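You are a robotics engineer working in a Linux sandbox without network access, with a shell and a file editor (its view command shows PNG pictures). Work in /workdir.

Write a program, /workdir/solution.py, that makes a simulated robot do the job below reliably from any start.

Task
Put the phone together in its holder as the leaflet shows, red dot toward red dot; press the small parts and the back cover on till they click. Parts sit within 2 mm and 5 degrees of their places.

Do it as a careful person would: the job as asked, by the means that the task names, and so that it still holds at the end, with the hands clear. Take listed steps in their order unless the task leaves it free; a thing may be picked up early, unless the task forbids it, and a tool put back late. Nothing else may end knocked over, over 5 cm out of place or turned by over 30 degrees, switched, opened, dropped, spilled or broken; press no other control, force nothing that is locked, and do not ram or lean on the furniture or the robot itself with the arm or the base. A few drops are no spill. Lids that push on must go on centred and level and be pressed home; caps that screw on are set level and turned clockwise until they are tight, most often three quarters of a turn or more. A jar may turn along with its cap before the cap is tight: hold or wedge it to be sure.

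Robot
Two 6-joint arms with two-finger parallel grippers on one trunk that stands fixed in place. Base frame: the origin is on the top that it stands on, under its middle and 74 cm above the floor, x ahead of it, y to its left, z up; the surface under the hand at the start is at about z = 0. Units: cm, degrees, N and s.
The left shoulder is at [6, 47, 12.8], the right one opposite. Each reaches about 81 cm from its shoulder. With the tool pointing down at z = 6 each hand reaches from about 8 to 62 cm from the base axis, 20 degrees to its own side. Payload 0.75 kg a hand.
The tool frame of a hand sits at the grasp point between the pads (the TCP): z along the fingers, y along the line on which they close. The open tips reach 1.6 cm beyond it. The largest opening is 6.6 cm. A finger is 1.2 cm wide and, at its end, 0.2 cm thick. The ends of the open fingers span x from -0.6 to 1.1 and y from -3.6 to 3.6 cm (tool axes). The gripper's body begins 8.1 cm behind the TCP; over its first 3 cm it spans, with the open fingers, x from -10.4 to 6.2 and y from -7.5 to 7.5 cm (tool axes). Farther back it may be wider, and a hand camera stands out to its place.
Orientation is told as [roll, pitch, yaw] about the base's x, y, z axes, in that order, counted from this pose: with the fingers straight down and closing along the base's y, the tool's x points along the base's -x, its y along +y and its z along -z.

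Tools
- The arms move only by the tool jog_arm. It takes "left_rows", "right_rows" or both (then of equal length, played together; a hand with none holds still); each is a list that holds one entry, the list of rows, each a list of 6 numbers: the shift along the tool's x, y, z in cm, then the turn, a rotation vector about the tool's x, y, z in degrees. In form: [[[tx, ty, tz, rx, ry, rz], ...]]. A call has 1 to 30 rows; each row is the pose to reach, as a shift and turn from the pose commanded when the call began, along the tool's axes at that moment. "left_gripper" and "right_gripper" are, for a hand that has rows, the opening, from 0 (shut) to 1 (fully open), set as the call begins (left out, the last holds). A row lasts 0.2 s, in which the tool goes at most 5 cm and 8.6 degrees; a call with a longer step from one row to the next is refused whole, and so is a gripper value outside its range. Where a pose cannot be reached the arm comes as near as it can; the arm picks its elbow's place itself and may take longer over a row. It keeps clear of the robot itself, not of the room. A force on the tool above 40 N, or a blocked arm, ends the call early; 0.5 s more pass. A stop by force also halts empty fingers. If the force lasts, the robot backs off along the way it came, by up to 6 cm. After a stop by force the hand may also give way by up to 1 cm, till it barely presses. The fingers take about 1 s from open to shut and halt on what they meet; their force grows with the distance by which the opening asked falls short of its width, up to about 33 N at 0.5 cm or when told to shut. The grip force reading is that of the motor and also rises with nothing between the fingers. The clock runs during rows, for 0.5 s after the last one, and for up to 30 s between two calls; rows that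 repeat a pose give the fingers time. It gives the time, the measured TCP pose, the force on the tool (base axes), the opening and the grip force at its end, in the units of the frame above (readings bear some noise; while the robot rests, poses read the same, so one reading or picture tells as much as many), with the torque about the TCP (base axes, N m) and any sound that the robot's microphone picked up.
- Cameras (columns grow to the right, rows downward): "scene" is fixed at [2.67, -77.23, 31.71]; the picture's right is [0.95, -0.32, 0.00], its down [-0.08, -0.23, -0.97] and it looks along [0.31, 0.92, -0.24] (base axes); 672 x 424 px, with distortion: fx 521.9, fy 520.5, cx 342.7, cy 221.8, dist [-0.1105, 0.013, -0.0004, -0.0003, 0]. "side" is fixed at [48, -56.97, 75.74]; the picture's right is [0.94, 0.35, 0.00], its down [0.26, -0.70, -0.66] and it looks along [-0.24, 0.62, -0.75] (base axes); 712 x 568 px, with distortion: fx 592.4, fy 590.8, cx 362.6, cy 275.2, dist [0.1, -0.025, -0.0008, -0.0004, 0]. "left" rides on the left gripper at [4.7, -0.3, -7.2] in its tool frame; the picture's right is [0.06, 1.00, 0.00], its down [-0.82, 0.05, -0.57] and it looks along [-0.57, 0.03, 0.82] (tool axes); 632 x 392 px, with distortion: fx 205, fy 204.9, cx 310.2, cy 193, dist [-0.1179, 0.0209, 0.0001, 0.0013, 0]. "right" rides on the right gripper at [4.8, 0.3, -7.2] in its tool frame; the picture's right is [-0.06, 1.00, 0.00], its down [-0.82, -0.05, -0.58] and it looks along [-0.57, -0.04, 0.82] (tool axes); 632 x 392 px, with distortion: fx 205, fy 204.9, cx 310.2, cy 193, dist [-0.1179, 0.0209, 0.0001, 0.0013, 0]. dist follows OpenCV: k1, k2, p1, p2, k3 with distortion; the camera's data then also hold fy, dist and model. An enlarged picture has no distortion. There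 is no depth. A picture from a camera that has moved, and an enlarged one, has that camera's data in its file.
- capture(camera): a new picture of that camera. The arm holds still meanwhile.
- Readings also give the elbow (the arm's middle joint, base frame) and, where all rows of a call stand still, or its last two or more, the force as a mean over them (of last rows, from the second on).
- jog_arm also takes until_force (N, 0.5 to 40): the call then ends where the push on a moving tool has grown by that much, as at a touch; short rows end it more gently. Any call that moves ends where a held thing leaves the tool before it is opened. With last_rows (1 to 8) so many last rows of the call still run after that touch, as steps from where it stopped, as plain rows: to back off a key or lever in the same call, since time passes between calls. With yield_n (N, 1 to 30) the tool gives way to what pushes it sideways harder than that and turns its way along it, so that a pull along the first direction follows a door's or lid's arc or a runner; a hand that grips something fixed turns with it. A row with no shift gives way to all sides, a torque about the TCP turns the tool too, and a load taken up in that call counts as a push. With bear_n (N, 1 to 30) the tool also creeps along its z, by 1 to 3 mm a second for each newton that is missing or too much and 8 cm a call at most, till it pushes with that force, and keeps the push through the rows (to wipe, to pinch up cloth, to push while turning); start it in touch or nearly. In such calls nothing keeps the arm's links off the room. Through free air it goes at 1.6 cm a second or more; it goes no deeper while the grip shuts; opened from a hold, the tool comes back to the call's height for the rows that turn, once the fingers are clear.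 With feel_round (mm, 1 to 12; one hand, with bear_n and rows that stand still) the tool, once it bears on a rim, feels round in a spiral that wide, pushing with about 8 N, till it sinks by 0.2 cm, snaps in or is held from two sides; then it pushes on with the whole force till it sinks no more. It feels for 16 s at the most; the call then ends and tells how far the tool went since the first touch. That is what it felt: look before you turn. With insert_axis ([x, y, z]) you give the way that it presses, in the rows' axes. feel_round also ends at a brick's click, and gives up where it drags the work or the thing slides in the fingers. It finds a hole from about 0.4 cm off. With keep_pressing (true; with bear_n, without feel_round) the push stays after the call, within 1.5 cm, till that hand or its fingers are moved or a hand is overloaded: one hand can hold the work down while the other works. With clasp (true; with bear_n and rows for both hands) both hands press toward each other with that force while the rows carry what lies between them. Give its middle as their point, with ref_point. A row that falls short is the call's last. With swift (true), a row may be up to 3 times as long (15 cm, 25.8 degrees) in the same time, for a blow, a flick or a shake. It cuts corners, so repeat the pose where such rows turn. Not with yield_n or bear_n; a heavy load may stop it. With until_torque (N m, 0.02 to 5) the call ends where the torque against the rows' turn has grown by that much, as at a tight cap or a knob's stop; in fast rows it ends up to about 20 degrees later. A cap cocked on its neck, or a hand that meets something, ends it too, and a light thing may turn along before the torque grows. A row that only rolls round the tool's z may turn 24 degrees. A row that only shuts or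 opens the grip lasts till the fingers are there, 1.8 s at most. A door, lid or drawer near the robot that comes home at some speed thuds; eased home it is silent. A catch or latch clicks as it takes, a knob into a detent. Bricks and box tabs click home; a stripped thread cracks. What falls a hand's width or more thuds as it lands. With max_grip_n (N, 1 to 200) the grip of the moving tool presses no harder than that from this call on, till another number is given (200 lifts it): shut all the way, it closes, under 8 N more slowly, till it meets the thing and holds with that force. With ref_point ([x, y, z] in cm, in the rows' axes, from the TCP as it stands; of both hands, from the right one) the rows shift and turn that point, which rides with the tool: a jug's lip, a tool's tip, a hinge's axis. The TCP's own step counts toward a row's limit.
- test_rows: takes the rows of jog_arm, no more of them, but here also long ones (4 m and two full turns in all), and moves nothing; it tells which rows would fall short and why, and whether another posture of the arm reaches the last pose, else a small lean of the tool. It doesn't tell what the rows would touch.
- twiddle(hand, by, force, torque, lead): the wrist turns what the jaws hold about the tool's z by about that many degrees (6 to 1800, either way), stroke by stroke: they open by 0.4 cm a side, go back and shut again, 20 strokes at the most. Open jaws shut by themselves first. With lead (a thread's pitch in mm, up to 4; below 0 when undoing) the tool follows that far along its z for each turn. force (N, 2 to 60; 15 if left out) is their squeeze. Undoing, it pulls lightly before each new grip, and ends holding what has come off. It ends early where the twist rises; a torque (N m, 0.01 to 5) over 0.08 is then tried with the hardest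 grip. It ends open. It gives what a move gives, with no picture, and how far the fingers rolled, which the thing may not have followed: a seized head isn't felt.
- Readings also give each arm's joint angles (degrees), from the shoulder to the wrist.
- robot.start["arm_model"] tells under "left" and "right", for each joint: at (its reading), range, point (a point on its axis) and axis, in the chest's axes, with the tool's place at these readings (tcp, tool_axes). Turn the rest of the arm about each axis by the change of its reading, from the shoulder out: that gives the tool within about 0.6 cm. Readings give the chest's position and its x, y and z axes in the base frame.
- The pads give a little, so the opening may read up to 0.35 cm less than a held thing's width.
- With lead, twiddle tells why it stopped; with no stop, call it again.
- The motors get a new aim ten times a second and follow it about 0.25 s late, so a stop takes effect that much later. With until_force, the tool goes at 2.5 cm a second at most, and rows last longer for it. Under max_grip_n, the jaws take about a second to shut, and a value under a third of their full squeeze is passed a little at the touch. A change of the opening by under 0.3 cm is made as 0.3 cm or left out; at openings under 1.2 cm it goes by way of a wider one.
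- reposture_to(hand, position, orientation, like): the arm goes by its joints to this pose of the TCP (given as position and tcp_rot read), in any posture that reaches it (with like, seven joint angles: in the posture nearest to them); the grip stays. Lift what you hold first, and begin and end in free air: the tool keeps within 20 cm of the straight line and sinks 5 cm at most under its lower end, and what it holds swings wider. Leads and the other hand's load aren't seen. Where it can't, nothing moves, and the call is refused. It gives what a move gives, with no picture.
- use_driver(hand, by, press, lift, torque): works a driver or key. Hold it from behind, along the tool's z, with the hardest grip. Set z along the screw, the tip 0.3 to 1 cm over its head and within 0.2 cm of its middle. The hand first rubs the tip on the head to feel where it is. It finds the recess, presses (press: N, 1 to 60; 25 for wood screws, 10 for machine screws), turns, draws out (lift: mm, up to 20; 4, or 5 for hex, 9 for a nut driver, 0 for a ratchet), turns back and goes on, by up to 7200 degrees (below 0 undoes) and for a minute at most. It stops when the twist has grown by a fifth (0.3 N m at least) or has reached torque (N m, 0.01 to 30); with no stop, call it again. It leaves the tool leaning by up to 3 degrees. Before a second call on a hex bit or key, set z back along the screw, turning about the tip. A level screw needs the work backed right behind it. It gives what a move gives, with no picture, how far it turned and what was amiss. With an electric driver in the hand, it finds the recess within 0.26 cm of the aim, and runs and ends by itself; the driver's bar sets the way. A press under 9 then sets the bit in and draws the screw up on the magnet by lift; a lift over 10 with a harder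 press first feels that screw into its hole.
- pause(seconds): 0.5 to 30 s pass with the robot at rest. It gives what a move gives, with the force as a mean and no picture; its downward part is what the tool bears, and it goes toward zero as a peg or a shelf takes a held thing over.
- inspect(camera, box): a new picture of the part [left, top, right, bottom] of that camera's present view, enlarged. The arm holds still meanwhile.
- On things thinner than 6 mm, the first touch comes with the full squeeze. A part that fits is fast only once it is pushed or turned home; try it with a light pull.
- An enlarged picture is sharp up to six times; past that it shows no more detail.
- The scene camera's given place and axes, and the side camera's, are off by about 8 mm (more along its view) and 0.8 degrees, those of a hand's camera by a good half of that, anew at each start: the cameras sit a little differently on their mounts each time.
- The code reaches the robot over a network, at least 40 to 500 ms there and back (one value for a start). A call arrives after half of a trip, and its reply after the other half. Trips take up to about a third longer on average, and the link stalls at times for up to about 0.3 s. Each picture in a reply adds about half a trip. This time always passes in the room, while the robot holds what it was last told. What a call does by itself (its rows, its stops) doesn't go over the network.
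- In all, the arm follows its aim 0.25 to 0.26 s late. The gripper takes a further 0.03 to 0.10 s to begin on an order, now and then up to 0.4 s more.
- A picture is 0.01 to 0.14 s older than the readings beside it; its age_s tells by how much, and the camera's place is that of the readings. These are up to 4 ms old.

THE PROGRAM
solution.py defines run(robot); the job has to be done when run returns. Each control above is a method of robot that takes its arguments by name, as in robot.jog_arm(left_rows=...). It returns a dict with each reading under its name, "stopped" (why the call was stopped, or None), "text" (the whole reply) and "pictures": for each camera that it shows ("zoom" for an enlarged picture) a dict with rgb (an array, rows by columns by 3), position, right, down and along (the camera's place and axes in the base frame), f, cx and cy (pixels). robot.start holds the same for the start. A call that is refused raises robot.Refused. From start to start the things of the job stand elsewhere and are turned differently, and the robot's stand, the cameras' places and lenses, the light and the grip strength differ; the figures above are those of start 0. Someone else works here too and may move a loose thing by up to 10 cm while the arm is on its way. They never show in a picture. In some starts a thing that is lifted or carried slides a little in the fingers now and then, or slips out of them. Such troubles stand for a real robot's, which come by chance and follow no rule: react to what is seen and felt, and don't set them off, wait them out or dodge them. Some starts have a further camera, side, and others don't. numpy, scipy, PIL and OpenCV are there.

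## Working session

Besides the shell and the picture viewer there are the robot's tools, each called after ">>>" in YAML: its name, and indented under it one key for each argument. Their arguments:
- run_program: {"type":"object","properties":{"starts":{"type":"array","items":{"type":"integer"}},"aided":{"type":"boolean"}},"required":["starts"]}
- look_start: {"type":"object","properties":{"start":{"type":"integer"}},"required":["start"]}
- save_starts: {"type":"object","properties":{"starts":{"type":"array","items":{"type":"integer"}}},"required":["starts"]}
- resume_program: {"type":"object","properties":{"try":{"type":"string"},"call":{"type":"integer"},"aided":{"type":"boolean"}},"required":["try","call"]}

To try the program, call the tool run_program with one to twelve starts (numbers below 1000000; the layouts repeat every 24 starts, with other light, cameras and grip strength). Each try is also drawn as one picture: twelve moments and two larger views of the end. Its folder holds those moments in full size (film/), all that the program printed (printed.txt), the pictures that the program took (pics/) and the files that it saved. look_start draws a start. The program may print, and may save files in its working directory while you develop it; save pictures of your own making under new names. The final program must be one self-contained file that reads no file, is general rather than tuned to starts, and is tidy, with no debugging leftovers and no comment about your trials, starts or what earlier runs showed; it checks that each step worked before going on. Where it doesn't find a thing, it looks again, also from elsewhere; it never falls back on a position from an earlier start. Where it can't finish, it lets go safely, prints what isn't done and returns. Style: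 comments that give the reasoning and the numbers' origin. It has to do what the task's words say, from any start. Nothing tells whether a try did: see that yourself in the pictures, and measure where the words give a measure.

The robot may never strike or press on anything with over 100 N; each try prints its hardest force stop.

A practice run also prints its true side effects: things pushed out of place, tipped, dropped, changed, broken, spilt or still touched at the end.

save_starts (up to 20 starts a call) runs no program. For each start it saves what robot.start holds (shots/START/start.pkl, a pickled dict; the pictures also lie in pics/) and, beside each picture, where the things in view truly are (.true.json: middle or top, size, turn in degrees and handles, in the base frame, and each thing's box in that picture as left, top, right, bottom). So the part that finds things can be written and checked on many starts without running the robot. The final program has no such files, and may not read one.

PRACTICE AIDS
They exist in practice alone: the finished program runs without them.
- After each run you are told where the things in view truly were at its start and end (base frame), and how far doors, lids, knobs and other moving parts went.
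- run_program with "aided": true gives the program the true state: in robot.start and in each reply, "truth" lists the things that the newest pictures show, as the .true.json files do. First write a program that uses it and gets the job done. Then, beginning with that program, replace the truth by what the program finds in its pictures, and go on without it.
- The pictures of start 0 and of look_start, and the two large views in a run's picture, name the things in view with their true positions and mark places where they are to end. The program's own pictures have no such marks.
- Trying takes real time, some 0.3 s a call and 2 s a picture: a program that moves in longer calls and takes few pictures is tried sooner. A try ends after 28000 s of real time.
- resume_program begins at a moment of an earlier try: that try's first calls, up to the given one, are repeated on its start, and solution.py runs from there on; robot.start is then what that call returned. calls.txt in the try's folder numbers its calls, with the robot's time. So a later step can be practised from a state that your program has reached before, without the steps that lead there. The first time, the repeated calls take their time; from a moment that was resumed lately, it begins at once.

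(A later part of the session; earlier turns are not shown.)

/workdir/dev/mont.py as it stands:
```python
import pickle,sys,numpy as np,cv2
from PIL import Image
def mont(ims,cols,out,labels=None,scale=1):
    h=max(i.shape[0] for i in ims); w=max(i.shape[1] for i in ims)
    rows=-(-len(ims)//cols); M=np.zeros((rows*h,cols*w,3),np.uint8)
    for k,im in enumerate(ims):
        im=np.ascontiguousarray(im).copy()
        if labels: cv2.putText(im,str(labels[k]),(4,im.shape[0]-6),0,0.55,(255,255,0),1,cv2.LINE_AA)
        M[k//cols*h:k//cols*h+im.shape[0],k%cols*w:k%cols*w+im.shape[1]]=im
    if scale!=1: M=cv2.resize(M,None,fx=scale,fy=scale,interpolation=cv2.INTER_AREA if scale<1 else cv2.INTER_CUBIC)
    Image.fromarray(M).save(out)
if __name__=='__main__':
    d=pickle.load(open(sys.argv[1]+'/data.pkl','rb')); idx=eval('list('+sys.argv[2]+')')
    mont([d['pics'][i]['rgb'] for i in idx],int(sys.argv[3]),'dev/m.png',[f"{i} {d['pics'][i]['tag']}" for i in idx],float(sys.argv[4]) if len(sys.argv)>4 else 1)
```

```bash
cd /workdir/dev; cat src/f_job.py; cat hooks.py mk3.py r1.py r2.py
```

```text
# ---------------------------------------------------------------- the job

TRANSIT = 6.0  # height of the fingertips on the way: well over the holder with all on it
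OWN = np.eye(4)
# How far a thing may be from where it is expected (cm and degrees, in its own frame).
LYING = [0.04, 0.04, 0.001, 0.01, 0.01, 0.7]
HELD = [0.1, 0.04, 0.03, 0.5, 1.5, 1.0]
LET_GO = [0.1, 0.1, 0.06, 2, 2, 3]
HOME = [0.04, 0.04, 0.02, 0.3, 0.3, 1.5]


class Job:
    def __init__(self, robot):
        self.link = Link(robot)
        self.arms = {side: Arm(self.link, side) for side in BOARDS}
        self.holder = Thing("holder", HOLDER)
        self.things = {"holder": self.holder}
        for side, size in BOARDS.items():
            self.things[side] = Thing(side, board(*size))
        for step in STEPS:
            self.things[step.name] = Thing(step.name, SHAPES[step.name], self.things[step.board],
                                           pose(*step.slot, PEDESTAL), LYING)

    def on(self, site):
        return [thing for thing in self.things.values() if thing.site is site]

    # ---- looking

    def survey(self, arm, site):
        """Finds a board or the holder from high above."""
        holder = site is self.holder
        size, height, side = ((15.3, 7.7), PAD, 0) if holder else (BOARDS[site.name], 0.4, arm.sign)
        for x, y in ((24, 3), (16, 0), (32, 6)) if holder else ((24, 24), (15, 24), (32, 30), (22, 38)):
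            arm.travel(pose(x, y * arm.sign, 26 if holder else 30))
            view, old = arm.picture(), site.home
            rough = likeliest_place(view, *size, height, side)[1]
            found = []
            for flip in range(0, 360, 90 if abs(size[0] - size[1]) < 2 else 180):
                site.put(None, rough @ pose(yaw=flip))
                loose = {site: ([1.5, 1.5, 1.5, 4, 4, 4], inv(site.pose) @ view.pose)}
                fit([view], [site], loose, (2, 1.4, 0.8, 0.5))
                share = fit([view], self.on(site), loose, (0.7, 0.5, 0.3))
                # The holder's ends differ by the red dot alone.
                dot = view.colours(view.project(apply(site.local, [[[8.7, 0, 0.87]]])))[0, 0] @ RED
                found.append((dot if holder else share, share, site.local))
            _, share, seen = max(found, key=lambda candidate: candidate[0])
            site.put(None, old)
            if share > 0.5:
                if old is None or not holder:
                    # What tilts the site in the picture is the hand's own error.
                    hand = pose(*arm.pose[:3, 3])
                    upright = twist([0, 0, 0, *np.degrees(np.cross(seen[:3, 2], [0, 0, 1]))])
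                    level = hand @ upright @ inv(hand) @ seen
                    site.home = pose(*level[:2, 3], 0, yaw_of(level))
                site.local = seen
                arm.correct([view], site)
                return
        raise Trouble(f"the {site.name} {'was' if holder else 'board was'} not found")

    def locate(self, arm, site):
        """Measures the hand's pose from the whole picture, after a long move."""
        view, found = arm.picture().without(self.on(arm)), []
        loose = {site: ([1, 1, 0.5, 1.5, 1.5, 1.5], inv(site.home) @ arm.pose)}
        for x, y in ((0, 0), (1, 0), (-1, 0), (0, 1), (0, -1)):
            site.local = pose(x, y) @ site.home
            found.append((fit([view], self.on(site), loose, (1, 0.7, 0.5, 0.35, 0.2, 0.1)), site.local))
            if found[-1][0] > 0.75:
                break
        share, seen = max(found, key=lambda candidate: candidate[0])
        site.local = seen if share > 0.45 else site.home
        arm.correct([view], site)
        return share > 0.45

    def look(self, arm, site, at, doubt=0.3):
        """Measures the hand's pose finely from a thing and what is round it; these may have moved too."""
        view = arm.picture(at.corners(max(1.2, 3.5 - at.shape.half.max())))
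        for part in self.on(arm):
            self.measure([view], part, HELD, (0.12, 0.07, 0.04, 0.03))
        view, things = view.without(self.on(arm)), self.on(site)
        loose = {site: (doubt * np.array([1, 1, 0.7, 1.5, 1.5, 2]), inv(site.home) @ arm.pose)}
        fit([view], things, loose, doubt * np.array([1.5, 1, 0.6]))
        loose.update({thing: (thing.play, OWN) for thing in things if thing.play})
        if fit([view], things, loose, (0.1, 0.06, 0.04, 0.03)) < 0.3:
            site.local = site.home
            raise Trouble(f"the {arm.side} hand lost sight of the {site.name}")
        arm.correct([view], site)
        return view

    def measure(self, views, thing, play, reaches=(0.3, 0.2, 0.1, 0.06, 0.03, 0.03)):
        """Measures a thing's pose in views whose own poses are known; returns how well it fits."""
        others = [other for other in self.on(thing.site) if other is not thing]
        return fit(views, [thing], {thing: (play, OWN)}, reaches, others)

    # ---- moving

    def rise(self, arm):
        if arm.pose[2, 3] < TRANSIT - 1:
            arm.travel(pose(z=TRANSIT - arm.pose[2, 3]) @ arm.pose, 1.5)

    def park(self, arm):
        self.rise(arm)
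        arm.travel(pose(28, 42 * arm.sign, 22), 4)

    def approach(self, arm, site, goal, opening=None):
        """Brings the hand over goal at the height for transit."""
        for other in self.arms.values():
            if other is not arm and other.pose[1, 3] * other.sign < 38:
                self.park(other)
        self.rise(arm)
        over = pose(z=TRANSIT - goal[2, 3]) @ goal
        arm.recall(site, over)
        arm.travel(over, opening=opening)
        arm.aim(arm.command)

    def hand_on(self, arm, step, spot, yaw, beside):
        """The hand's pose in a part's frame, leaning as far as the reach to its seat calls for.

        The lowest corner of leaning fingers is what touches, so that comes to the spot, or beside
        it by this much toward the low side.
        """
        seat = self.things[step.seat].pose @ pose(*step.place)
        arm.recall(self.holder, seat)
        upright = min((pose(*spot, yaw + flip) for flip in (0, 180)), key=lambda T: abs(arm.wound(seat @ T)))
        lean = arm.lean_for(pose(z=1) @ seat @ upright, [0, 1, 0], EASY_STRETCH)
        low = -np.sign(lean[2, 0]) * min(1, tilt_of(lean) / 5)
        hand = upright @ pose(low * beside) @ lean @ pose(-0.5 * low)
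        return pose(z=spot[2] - apply(hand, [[0.5, 0, 0], [-0.5, 0, 0]])[:, 2].min()) @ hand

    def grip_for(self, arm, step):
        return self.hand_on(arm, step, step.grip[:3], step.grip[3], 0.15)

    def rehearse(self, arm, step):
        """Measures the arm's error at the place of a part that will hide the holder."""
        goal = pose(z=0.8) @ self.things[step.seat].pose @ pose(*step.place) @ self.grip_for(arm, step)
        self.approach(arm, self.holder, goal, FULL_OPENING)
        if not self.locate(arm, self.holder):
            raise Trouble("holder lost")
        arm.travel(goal, 1.0)
        self.look(arm, self.holder, self.holder)

    def pick(self, arm, step):
        part = self.things[step.name]
        site, grip = part.site, self.grip_for(arm, step)
        opening = min(FULL_OPENING, step.width + 1.0)
        self.approach(arm, site, part.pose @ grip, opening)
        if not self.locate(arm, site):
            raise Trouble("board lost")
        arm.travel(pose(z=1.8) @ part.pose @ grip, 1.5)
        if self.measure([self.look(arm, site, part)], part, [0.3, 0.3, 0.001, 0.01, 0.01, 3]) < 0.5:
            raise Trouble("part lost")
        part.home = part.local
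        top = part.shape.top - step.grip[2]
        arm.settle(pose(z=top + 0.5) @ part.pose @ grip, 0.1, 0.15)
        self.look(arm, site, part, 0.12)
        if opening - step.width < 0.5:
            arm.settle(pose(z=top + 0.15) @ part.pose @ grip, 0.04, 0.06, lane=0.1)
            self.look(arm, site, part, 0.08)
            arm.settle(part.pose @ grip, 0.1, 0.04, lane=0.06)
        else:
            arm.settle(pose(z=0.1) @ part.pose @ grip, 0.1, 0.08, lane=0.15)
        self.look(arm, site, part, 0.08)
        arm.settle(part.pose @ grip, 0.06, 0.035, lane=0.1)
        arm.grip(0, max_grip_n=step.squeeze)
        part.play = [0.15, 0.15, 0.01, 0.5, 0.5, 2]
        self.look(arm, site, part, 0.08)
        part.put(arm, inv(arm.pose) @ part.pose)
        arm.travel(pose(z=2.5) @ arm.pose, 0.7)
        return self.measure([arm.picture(part.corners(0.5))], part, HELD)

    def place(self, arm, step):
        part, seat, holder = self.things[step.name], self.things[step.seat], self.holder

        def hand_for(height):
            return seat.pose @ pose(*step.place) @ pose(z=height) @ inv(part.local)

        half = part.shape.half.max()
        self.approach(arm, holder, hand_for(0))
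        tips = rectangle(inv(part.local), 0.5, step.width / 2)
        release = max(step.drop, step.ledge - tips[:, 2].min())
        if half > 5:
            arm.recall(holder, hand_for(release))
        else:
            if not self.locate(arm, holder):
                raise Trouble("holder lost")
            arm.travel(hand_for(release + 1.5), 1.5)
            self.look(arm, holder, part)
        turn = min(0.7, np.degrees(0.02 / half))
        arm.travel(hand_for(release + 0.9), 1.0)
        arm.settle(hand_for(release + 0.5), 0.1, 0.15)
        self.look(arm, holder, part, 0.12)
        arm.settle(hand_for(release + 0.12), 0.06, 0.06, lane=0.1)
        self.look(arm, holder, part, 0.06)
        for _ in range(2):
            arm.settle(hand_for(release), 0.025, 0.04, turn, lane=0.03)
            self.look(arm, holder, part, 0.05)
        arm.settle(hand_for(release), 0.03, 0.06, turn, lane=0.03)
        arm.grip(min(FULL_OPENING, step.width + 0.45))
        part.put(seat, pose(z=0.08 * bool(step.presses)) @ pose(*step.place), LET_GO)
        self.look(arm, holder, part, 0.08)
        start = arm.pose
        if step.width > 6:
            arm.settle(pose(z=part.shape.top - step.grip[2] + 0.15) @ start, 0.1, 0.08, lane=0.07)
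        arm.travel(pose(z=2.0) @ start, 0.7)
        arm.grip(FULL_OPENING)
        share = self.measure([self.look(arm, holder, part)], part, LET_GO)
        if not step.presses:
            part.put(seat, pose(*step.place), LYING)
        return share

    def press(self, arm, step, spot):
        part, holder = self.things[step.name], self.holder
        hand = self.hand_on(arm, step, spot, step.grip[3], 0)
        if np.linalg.norm((arm.pose - part.pose @ hand)[:2, 3]) > 2:
            self.approach(arm, holder, part.pose @ hand, FULL_OPENING)
            self.locate(arm, holder)
        arm.travel(pose(z=1.2) @ part.pose @ hand, 1.0)
        self.look(arm, holder, part)
        goal = part.pose @ hand
        arm.grip(0, max_grip_n=15)
        arm.settle(pose(z=0.5) @ goal, 0.1, 0.15)
        arm.settle(pose(z=0.1) @ goal, 0.07, 0.08, lane=0.1)
        clicked = arm.push(np.arange(4, 34, 3))
        arm.travel(pose(z=2.0) @ goal, 0.7)
        arm.grip(FULL_OPENING)
        if clicked and spot == step.presses[-1]:
            part.home = pose(*step.place)
        self.measure([self.look(arm, holder, part)], part, LET_GO)
        if clicked and spot == step.presses[-1]:
            part.play = HOME
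        return clicked

    def prepare(self):
        for arm in self.arms.values():
            arm.aim(pose(28, 42 * arm.sign, 22))
            if not arm.calibrate():
                raise Trouble(f"the {arm.side} camera does not see its fingers")
        for side, arm in self.arms.items():
            self.survey(arm, self.things[side])
            self.survey(arm, self.holder)
            self.park(arm)


# ======== development hooks
import pickle, base64, os, sys, traceback, zlib, time
np.set_printoptions(precision=2, suppress=True, linewidth=200)
class Dev:
    lastc = '-'; calls = 0; pics = 0; log = None; job = None; seen = []; views = []
def note(*a):
    if Dev.log is None: Dev.log = open('log.txt', 'w')
    print(f'[{Dev.calls} {Dev.job.link.reading["time_s"]:.0f}s]' if Dev.job else '', *a, file=Dev.log, flush=True)
_call = Link.call
def call(self, control, **k):
    try: r = _call(self, control, **k)
    except self.robot.Refused as e: Dev.calls += 1; note('   REFUSED', control, e); raise
    Dev.calls += 1; Dev.lastc = control
    extra = [l for l in r['text'].split('\n') if not l.startswith(('left', 'right', 'chest', 'time_s', 'stops so far'))]
    if control != 'inspect' and (extra or r.get('stopped')): note('   REPLY', control, r.get('stopped'), extra)
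    return r
Link.call = call
def state(job): return {n: (None if t.base is None else t.base.name if isinstance(t.base, Thing) else '@' + t.base.side, t.home, t.local, t.play) for n, t in job.things.items()}
def record(view, things, others, tag, arm=None):
    """Saves the picture and all poses; overlays are drawn offline."""
    os.makedirs('ov', exist_ok=True)
    pickle.dump(dict(jpg=cv2.imencode('.jpg', view.rgb.astype('u1'), [1, 96, cv2.IMWRITE_JPEG_SAMPLING_FACTOR, cv2.IMWRITE_JPEG_SAMPLING_FACTOR_444])[1], mask=cv2.imencode('.png', view.masked)[1], f=view.f, centre=view.centre, pose=view.pose,
                     T=state(Dev.job), arms={s: a.pose for s, a in Dev.job.arms.items()}, things=[t.name for t in things], others=[t.name for t in others], tag=tag, calls=Dev.calls), open(f'ov/{Dev.pics:04d}.pkl', 'wb'))
    Dev.pics += 1; return Dev.pics - 1
_fit = fit
def fit(views, things, loose, reaches, others=()):
    share = _fit(views, things, loose, reaches, others); Dev.last = (views, things, others, share); return share
def wrapm(cls, name, after):
    f = getattr(cls, name)
    def g(self, *a, **k):
        c = Dev.calls; r = f(self, *a, **k); after(self, r, Dev.calls - c, *a, **k); return r
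    setattr(cls, name, g)
def off(t): return untwist(inv(t.home) @ t.local)
def after_look(job, r, n, arm, site, at, *a, **k):
    near = [t for t in job.on(site) if t.play and (t is at or t.name in ('frame', 'main board', 'charging board') and site is job.holder)]
    note('  look', arm.side, site.name, record(r, job.on(site), [], 'look'), 'share %.2f' % Dev.last[3], 'shift', arm.shift, 'turn', untwist(arm.turn)[3:], 'z %.2f' % arm.pose[2, 3], *['| %s %.2f %s' % (t.name[:4], t.share, (off(t) * [100, 100, 100, 10, 10, 10]).round().astype(int)[[0, 1, 5]]) for t in near])
def after_locate(job, r, n, arm, site, *a, **k):
    note('  locate', arm.side, site.name, r, record(Dev.last[0][0], job.on(site), [], 'locate') if site.local is not None else '', 'share %.2f' % Dev.last[3], 'shift', arm.shift, 'turn', untwist(arm.turn)[3:])
def after_measure(job, r, n, views, thing, *a, **k):
    v, b, o, s = Dev.last
    note('  measure', thing.name, 'in', getattr(thing.base, 'name', 'hand'), record(v[-1], b, o, 'measure'), 'share %.2f' % s, 'off', off(thing), 'local', untwist(inv(thing.local))[:3] if isinstance(thing.base, Arm) else thing.local[:3, 3])
def after_settle(arm, r, n, goal, *a, **k):
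    note('  settle', r, n, 'calls', np.array(a), k, 'z %.2f' % goal[2, 3], 'miss', arm.pose[:3, 3] - goal[:3, 3], untwist(inv(goal) @ arm.pose)[3:].round(1), 'F', arm.reading('contact_force')); note('        trace', ' '.join(Dev.seen)); Dev.seen.clear()
def after_grip(arm, r, n, *a, **k): note('  grip', a, k, arm.reading('opening'), arm.reading('gripper_force'))
def after_calibrate(arm, r, n): note('  calibrate', arm.side, r, 'share %.2f' % Dev.last[3], untwist(Dev.last[1][0].local))
wrapm(Job, 'look', after_look); wrapm(Job, 'locate', after_locate); wrapm(Job, 'survey', after_locate); wrapm(Job, 'measure', after_measure); wrapm(Arm, 'calibrate', after_calibrate)
_play = Arm.play
def play(self, commands, *a, **k):
    r = _play(self, commands, *a, **k)
    if sys._getframe(1).f_code.co_name == 'push': Dev.seen.append('(%d %d %d|%.0f)' % (*(self.pose[:3, 3] - Dev.push0) * 100, self.reading('contact_force')[2]))
    return r
Arm.play = play
_push = Arm.push
def push(self, *a, **k):
    Dev.push0 = self.pose[:3, 3]; r = _push(self, *a, **k); note('     push', r, 'from', Dev.push0, *Dev.seen); Dev.seen.clear(); return r
Arm.push = push
_miss = Arm.miss
def miss(self, goal):
    m = _miss(self, goal)
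    if sys._getframe(1).f_code.co_name == 'settle': Dev.seen.append('%s(%d %d %d)' % (Dev.lastc[0], *(-m[:3] * 100)))
    return m
Arm.miss = miss
wrapm(Arm, 'settle', after_settle); wrapm(Arm, 'grip', after_grip)
def checkpoint(job, tag):
    A = {s: {k: getattr(a, k) for k in ('mount', 'shift', 'turn', 'errors', 'command')} for s, a in job.arms.items()}
    st = Dev.start
    start = {k: v for k, v in st.items() if k not in ('pictures', 'truth')}; start['pictures'] = {s: {k: (v if k != 'rgb' else np.zeros(v.shape[:2] + (0,))) for k, v in st['pictures'][s].items()} for s in job.arms}
    pickle.dump(dict(A=A, T=state(job), start=start, calls=Dev.calls, done=getattr(job, 'done', None)), open(f'cp_{Dev.calls}.pkl', 'wb')); note('== checkpoint', Dev.calls, tag, 'cpu %.0f' % time.process_time())
def begin(robot):
    if RESUME is None:
        Dev.start = robot.start; Dev.job = Job(robot); return Dev.job
    c = pickle.loads(zlib.decompress(base64.b64decode(RESUME)))
    class R:
        start = start0 = c['start']; Refused = robot.Refused
        def __getattr__(s, k): return getattr(robot, k)
    Dev.start = c['start']; job = Dev.job = Job(R()); Dev.calls = c['calls']
    job.link.reading = robot.start if 'left_position' in robot.start else None
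    if job.link.reading is None: job.link.call('pause', seconds=0.5)
    for s, a in job.arms.items(): a.__dict__.update(c['A'][s])
    if c.get('done') is not None: job.done = c['done']
    for n, (b, h, l, p) in c['T'].items(): job.things[n].put(None if b is None else job.arms[b[1:]] if b[0] == '@' else job.things[b], h, p); job.things[n].local = l
    return job
import sys,glob,base64,zlib
# usage: mk3.py main.py [checkpoint]
s=''.join(open(f).read() for f in sorted(glob.glob('/workdir/dev/src/*.py')))
if len(sys.argv)>1:
    s+=open('/workdir/dev/hooks.py').read()
    s+='RESUME = %r\n'%(base64.b64encode(zlib.compress(open(sys.argv[2],'rb').read())).decode() if len(sys.argv)>2 else None)
    s+=open('/workdir/dev/'+sys.argv[1]).read()
compile(s,'s','exec'); open('/workdir/solution.py','w').write(s)
def run(robot):
    job=begin(robot)
    if RESUME is None: job.prepare()
    todo=[s for s in STEPS[:LAST] if getattr(job.things[s.name].site,'name','')!='holder']
    try:
      for step in todo:
        a=job.arms[step.board]
        if job.things[step.name].base is not a:
            checkpoint(job,'pick '+step.name)
            if step.width>6: job.rehearse(a,step)
            note('picked',job.pick(a,step))
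        checkpoint(job,'place '+step.name); note('placed',job.place(a,step))
        for spot in step.presses: checkpoint(job,'press '+step.name); note('pressed',job.press(a,step,spot))
    finally: checkpoint(job,'end')
LAST=11
def run(robot):
    job=begin(robot); h=job.holder; F=job.things['frame'].pose; part=job.things['connector strip']; step=STEPS[9]
    a,b=job.arms['right'],job.arms['left']
    part.put(job.things['frame'],pose(-1.09,0.29,0.73),HOME)
    job.approach(b,h,F@pose(-4.06,0,4,0),FULL_OPENING)
    for turn,dx,z,lean in ((0,1,3,10),(40,1,3,15),(70,2,3,25),(70,4,3,35),(70,6,2.5,40)):
        b.travel(part.pose@pose(-1,0,0,turn)@pose(-dx,0,z)@twist([0,0,0,0,-lean,0]),1.5); job.locate(b,h)
    job.look(b,h,part)
    def shots(tag):
        for arm in (a,b): note('shot',tag,record(arm.picture(part.corners(0.6)),job.on(h),[],tag),a.pose[:3,3],a.reading('contact_force'))
    for x in (4.06,4.16,3.96):
        hand=pose(x,0,0.038,180)@twist([0,0,0,0,-6,0])@pose(0.6)
        note('hand',hand[:3,3],a.stretch(part.pose@hand),apply(hand,[[.6,0,0],[-.6,0,0]]))
        a.travel(pose(z=3)@part.pose@hand,2); a.aim(a.command); job.locate(a,h); a.travel(pose(z=1.2)@part.pose@hand,1); job.look(a,h,part)
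        goal=part.pose@hand; a.grip(0,max_grip_n=15); a.settle(pose(z=0.5)@goal,0.1,0.15); job.look(a,h,part,0.1); a.settle(pose(z=0.08)@goal,0.04,0.06,lane=0.05)
        shots('free'); joints=a.joints; share=-np.degrees(a.chain.forward(joints)[1][2])/100/STIFFNESS
        for f in (0.5,1,2,4,7,10,14,18,24):
            st=a.play([a.chain.forward(a.lead(joints,f*share))[0]]*3)
            low=apply(inv(F)@a.pose,[[.6,0,0],[-.6,0,0]]); note('  f',f,low[low[:,2].argmin()].round(3),a.reading('contact_force'),st)
            shots('f%.1f'%f)
            if st or job.link.clicks: break
        a.travel(pose(z=2)@goal,0.7); a.grip(FULL_OPENING); shots('after')
        if job.link.clicks: break
```

View /workdir/dev/leaf.png

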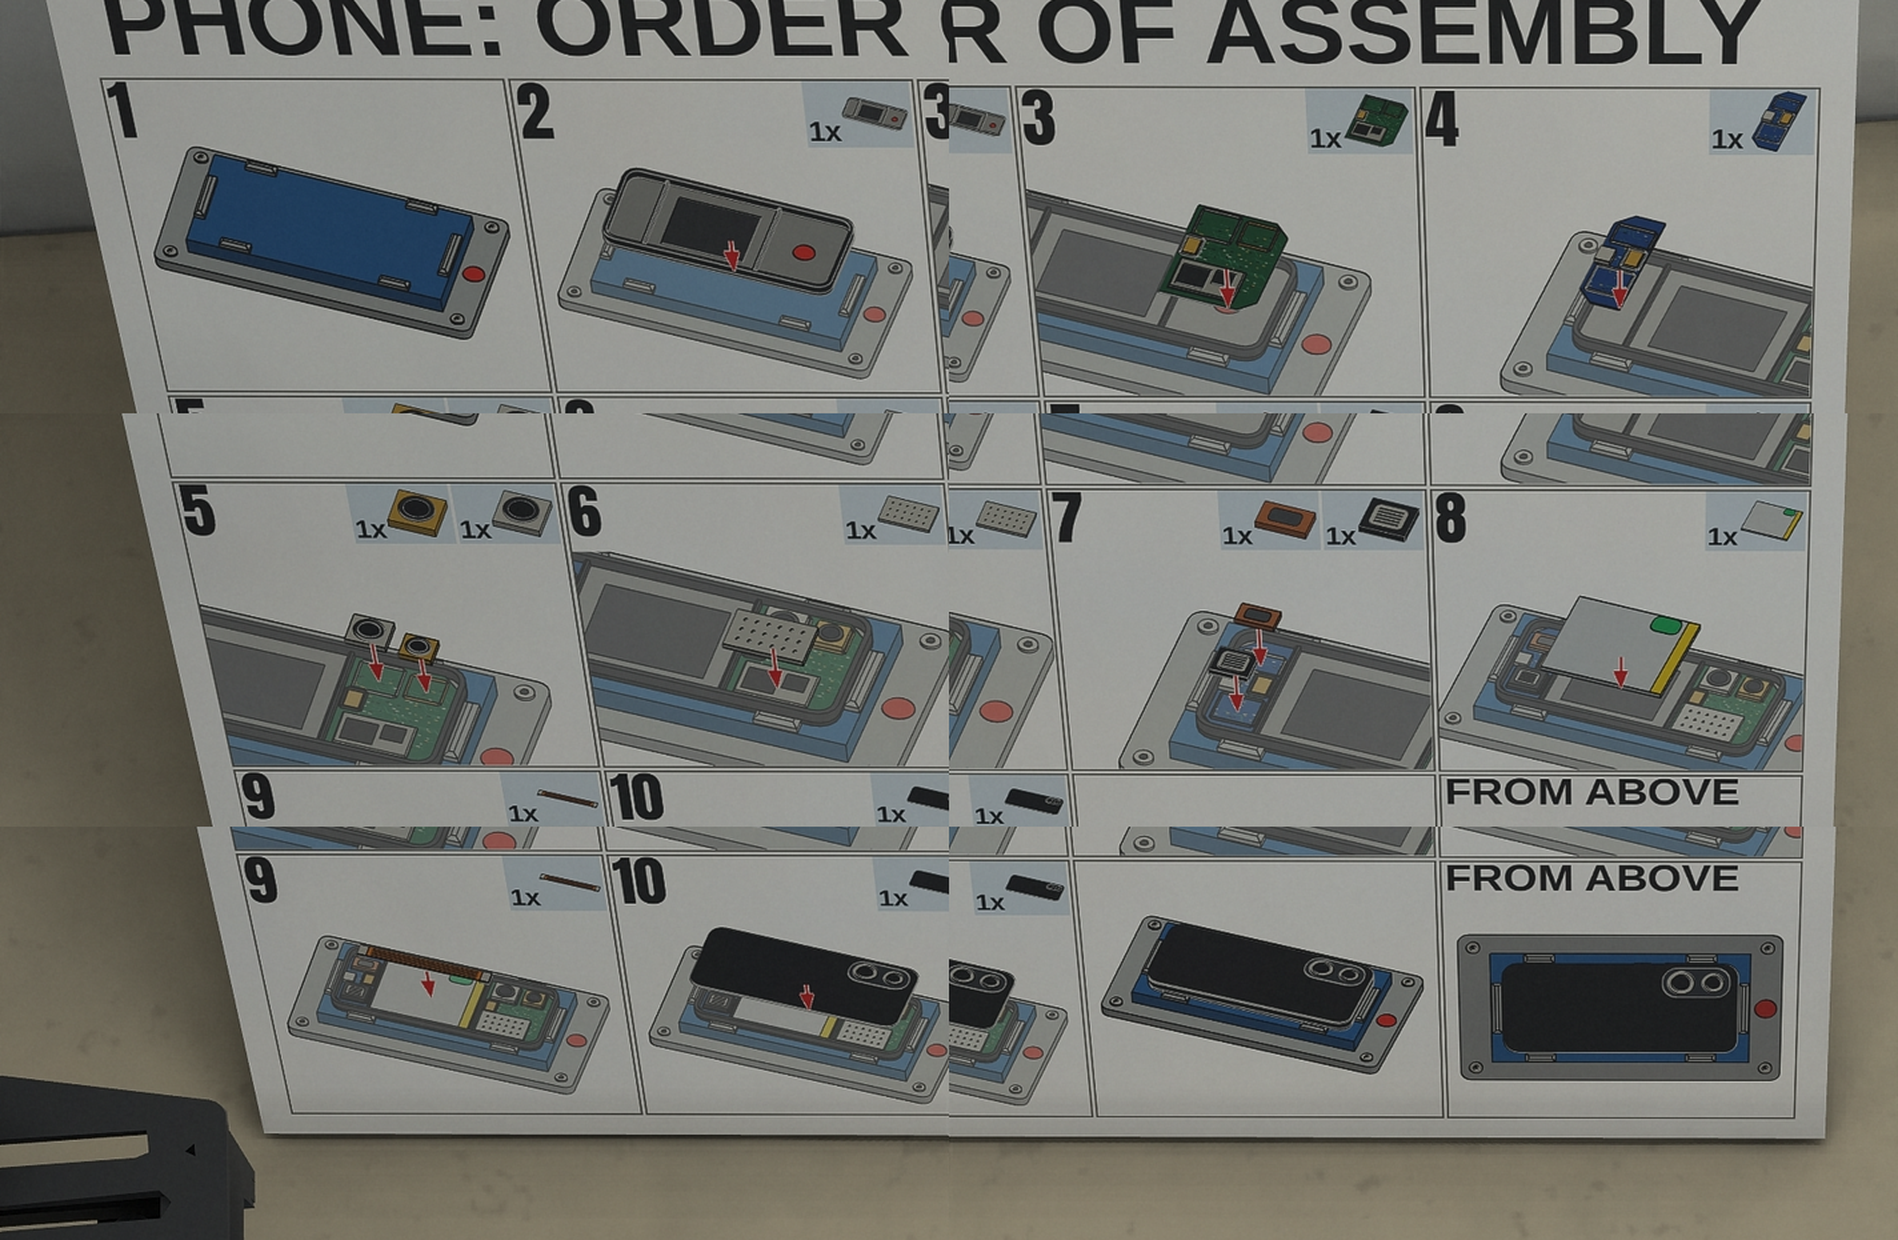

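View /workdir/start0/pics/000_side.png

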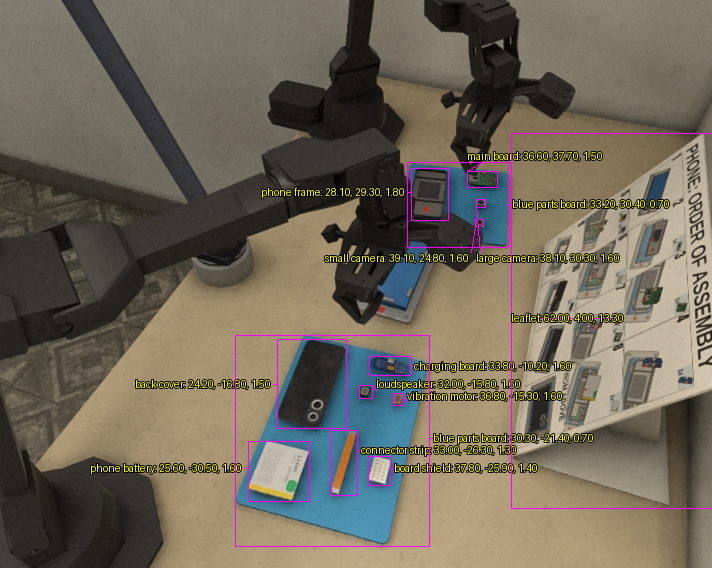

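```bash
cd /workdir; ls runs | tail -30; ls runs/076_start0; cat runs/076_start0/printed.txt | tail -20; cat dev/b2.py dev/ov.py dev/t7.py dev/lib.py dev/lg.sh; ls shots/0 shots/0/pics; cat shots/0/pics/000_side.true.json | head -c 5000
```

```text
047_start0
048_start0
049_start0
050_start0
051_start0
052_start0
053_start0
054_start0
055_start0
056_start0
057_start0
058_start0
059_start0
060_start0
061_start0
062_start0
063_start0
064_start0
065_start0
066_start0
067_start0
068_start0
069_start0
070_start0
071_start0
072_start0
073_start0
074_start0
075_start0
076_start0
calls.txt
film
film.png
log.txt
ov
pics
printed.txt
solution.py
from ba import *
from mont import mont
ims=[];poses=None
for i in range(6,34,2):
    obs=group('075',[i,i+1]); T={t.name:t for t in obs[0][1]}
    for n,t in T.items(): t.sig=(.03,.03,.01,.1,.1,.5) if n not in('holder',) else None
    S=T['shield']; S.sig=(.1,.1,.1,2,2,2)
    F=T['frame']; F.local=F.local@pose(z=0.058)
    for n,z in (('main board',.05),('charging board',.05)): T[n].local=T[n].local@pose(z=z)
    if poses is not None: obs[1][0].pose=poses
    st=adjust(obs,(.5,.4,.3,.2,.15,.12,.1,.07,.05,.04,.03,.03),verbose=False); poses=obs[1][0].pose
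    L=inv(T['main board'].pose)@S.pose
    d=pickle.load(open(f"{R('075')}/ov/{i:04d}.pkl",'rb'))
    print(i,d['tag'],untwist(L),'share %.2f'%np.vstack([v for k,v in st.items() if k[0]=='shield'])[:,1].mean())
    if i in (6,12,28,32): ims.append(overlay(obs[1][0],obs[1][1]))
mont(ims,2,'m.png',None,1.2)
import sys
from lib import *
from mont import mont
ims=[]
for i in eval('list(['+sys.argv[2]+'])'):
    v,T,d=load(sys.argv[1],abs(i)); ims.append(overlay(v,[T[n] for n in d['things']],[T[n] for n in d['others']],f"{i} c{d['calls']} {d['tag']}") if i>=0 else v.rgb.astype('u1'))
mont(ims,int(sys.argv[3]) if len(sys.argv)>3 else 2,'/workdir/dev/m.png',None,float(sys.argv[4]) if len(sys.argv)>4 else 1)
from lib import *
from mont import mont
ims=[]
for i in (19,27,48,51):
    v,T,d=load('058',i); im=(255*(v.rgb/255)**.55).astype('u1'); cv2.putText(im,str(i),(14,14),0,.5,(255,255,0)); ims.append(im)
mont(ims,2,'m.png',None,1.3)
import glob,pickle,json,os
exec(''.join(open(f).read() for f in sorted(glob.glob('/workdir/dev/src/*.py'))))
np.set_printoptions(legacy="1.25",precision=3,suppress=True,linewidth=200)
from PIL import Image
def R(n): return glob.glob(f'/workdir/runs/{n:03d}*' if isinstance(n,int) else '/workdir/runs/%03d*'%int(n) if '_' not in n else '/workdir/runs/%03d_start%s'%(int(n.split('_')[0]),n.split('_')[1]))[0]
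def cp(n,c): return pickle.load(open(f'{R(n)}/cp_{c}.pkl','rb'))
def pic(f):
    j=json.load(open(f[:-4]+'.json')); j['rgb']=np.array(Image.open(f)); return j
def zooms(n): return sorted(glob.glob(R(n)+'/pics/*zoom.png'),key=lambda f:int(os.path.basename(f).split('_')[0]))
class Fixed:
    def __init__(s,T): s.pose=T
def shapes(): return dict(SHAPES,holder=HOLDER,**{s:board(*z) for s,z in BOARDS.items()})
def load(run,i,SH=None):
    d=pickle.load(open(f'{R(run)}/ov/{i:04d}.pkl','rb')); SH=SH or shapes()
    v=View(dict(rgb=cv2.imdecode(d['jpg'],1),f=d['f'],cx=d['centre'][0],cy=d['centre'][1]),d['pose']); v.masked=cv2.imdecode(d['mask'],0)
    T={n:Thing(n,SH[n]) for n in d['T']}
    for n,(b,h,l,p) in d['T'].items(): T[n].put(None if b is None else Fixed(d['arms'][b[1:]]) if b[0]=='@' else T[b],h,p); T[n].local=l
    return v,T,d
def overlay(v,things,others=(),tag='',r=12):
    im=np.clip(v.rgb,0,255).astype('u1').copy()
    p,o,off,st,pull,pixel=v.match(things,others,.03)
    for q,f in zip(v.project(p),(abs(off)<2.5*np.hypot(pixel/3,.01))&(st>GRAIN)): cv2.circle(im,(int(q[0]*16),int(q[1]*16)),r,(0,255,0) if f else (255,0,255),-1,cv2.LINE_AA,4)
    cv2.putText(im,tag,(4,im.shape[0]-6),0,.5,(255,255,0),1,cv2.LINE_AA); return im
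#!/bin/bash
# lg.sh run pattern
grep -E "${2:-settle|checkpoint|REPLY|picked|placed|pressed|push}" /workdir/runs/$1*/log.txt -h | sed -e 's/ F \[.*//' -e 's/calls.*z /z /' -e "s/\['heard', 'pictures'\]//"
shots/0:
pics
start.pkl

shots/0/pics:
000_left.json
000_left.png
000_left.true.json
000_right.json
000_right.png
000_right.true.json
000_scene.json
000_scene.png
000_scene.true.json
000_side.json
000_side.png
000_side.true.json
{"time_s": 0.0, "things": [{"name": "phone frame", "centre": [28.1, 29.3, 1.8], "size": [14.0, 6.4, 0.8], "yaw": -79.0, "tilt": 0, "foot_top_z": [1.4, 2.3], "box": [411, 168, 448, 220]}, {"name": "main board", "centre": [36.6, 37.7, 1.5], "size": [4.3, 5.9, 0.3], "yaw": -79.0, "tilt": 0, "foot_top_z": [1.4, 1.7], "box": [467, 171, 497, 187]}, {"name": "charging board", "centre": [33.8, -10.2, 1.6], "size": [2.1, 5.9, 0.4], "yaw": -84.0, "tilt": 0, "foot_top_z": [1.4, 1.8], "box": [369, 356, 410, 375]}, {"name": "phone battery", "centre": [25.6, -30.5, 1.6], "size": [6.5, 5.9, 0.4], "yaw": -84.0, "tilt": 0, "foot_top_z": [1.4, 1.8], "box": [248, 441, 309, 501]}, {"name": "large camera", "centre": [38.1, 30.3, 1.6], "size": [1.6, 1.6, 0.4], "yaw": -79.0, "tilt": 0, "foot_top_z": [1.4, 1.8], "box": [476, 199, 485, 207]}, {"name": "small camera", "centre": [39.1, 24.8, 1.6], "size": [1.3, 1.3, 0.4], "yaw": -79.0, "tilt": 0, "foot_top_z": [1.4, 1.8], "box": [475, 219, 483, 226]}, {"name": "loudspeaker", "centre": [32.0, -15.8, 1.6], "size": [1.6, 1.5, 0.4], "yaw": -84.0, "tilt": 0, "foot_top_z": [1.4, 1.8], "box": [359, 385, 372, 398]}, {"name": "vibration motor", "centre": [36.8, -15.3, 1.6], "size": [1.6, 1.0, 0.3], "yaw": -84.0, "tilt": 0, "foot_top_z": [1.4, 1.7], "box": [393, 393, 403, 405]}, {"name": "board shield", "centre": [37.8, -25.9, 1.4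], "size": [3.2, 2.2, 0.3], "yaw": -84.0, "tilt": 0, "foot_top_z": [1.3, 1.5], "box": [368, 456, 390, 485]}, {"name": "connector strip", "centre": [33.0, -26.3, 1.3], "size": [8.7, 1.0, 0.3], "yaw": -84.0, "tilt": 0, "foot_top_z": [1.2, 1.5], "box": [331, 430, 357, 495]}, {"name": "back cover", "centre": [24.2, -16.8, 1.5], "size": [14.0, 6.4, 0.3], "yaw": -84.0, "tilt": 0, "foot_top_z": [1.3, 1.6], "box": [277, 339, 346, 428]}, {"name": "blue parts board", "centre": [30.3, -21.4, 0.7], "size": [27.0, 20.0, 1.4], "yaw": -84.0, "tilt": 0, "foot_top_z": [0.0, 1.4], "box": [235, 335, 429, 546]}, {"name": "blue parts board", "centre": [33.2, 30.4, 0.7], "size": [21.0, 20.0, 1.4], "yaw": -79.0, "tilt": 0, "foot_top_z": [0.0, 1.4], "box": [407, 162, 508, 247]}, {"name": "leaflet", "centre": [62.0, 4.0, 13.3], "size": [42.0, 19.3, 26.5], "yaw": -87.0, "tilt": 0, "foot_top_z": [0.0, 26.5], "box": [511, 133, 730, 508]}]}
```

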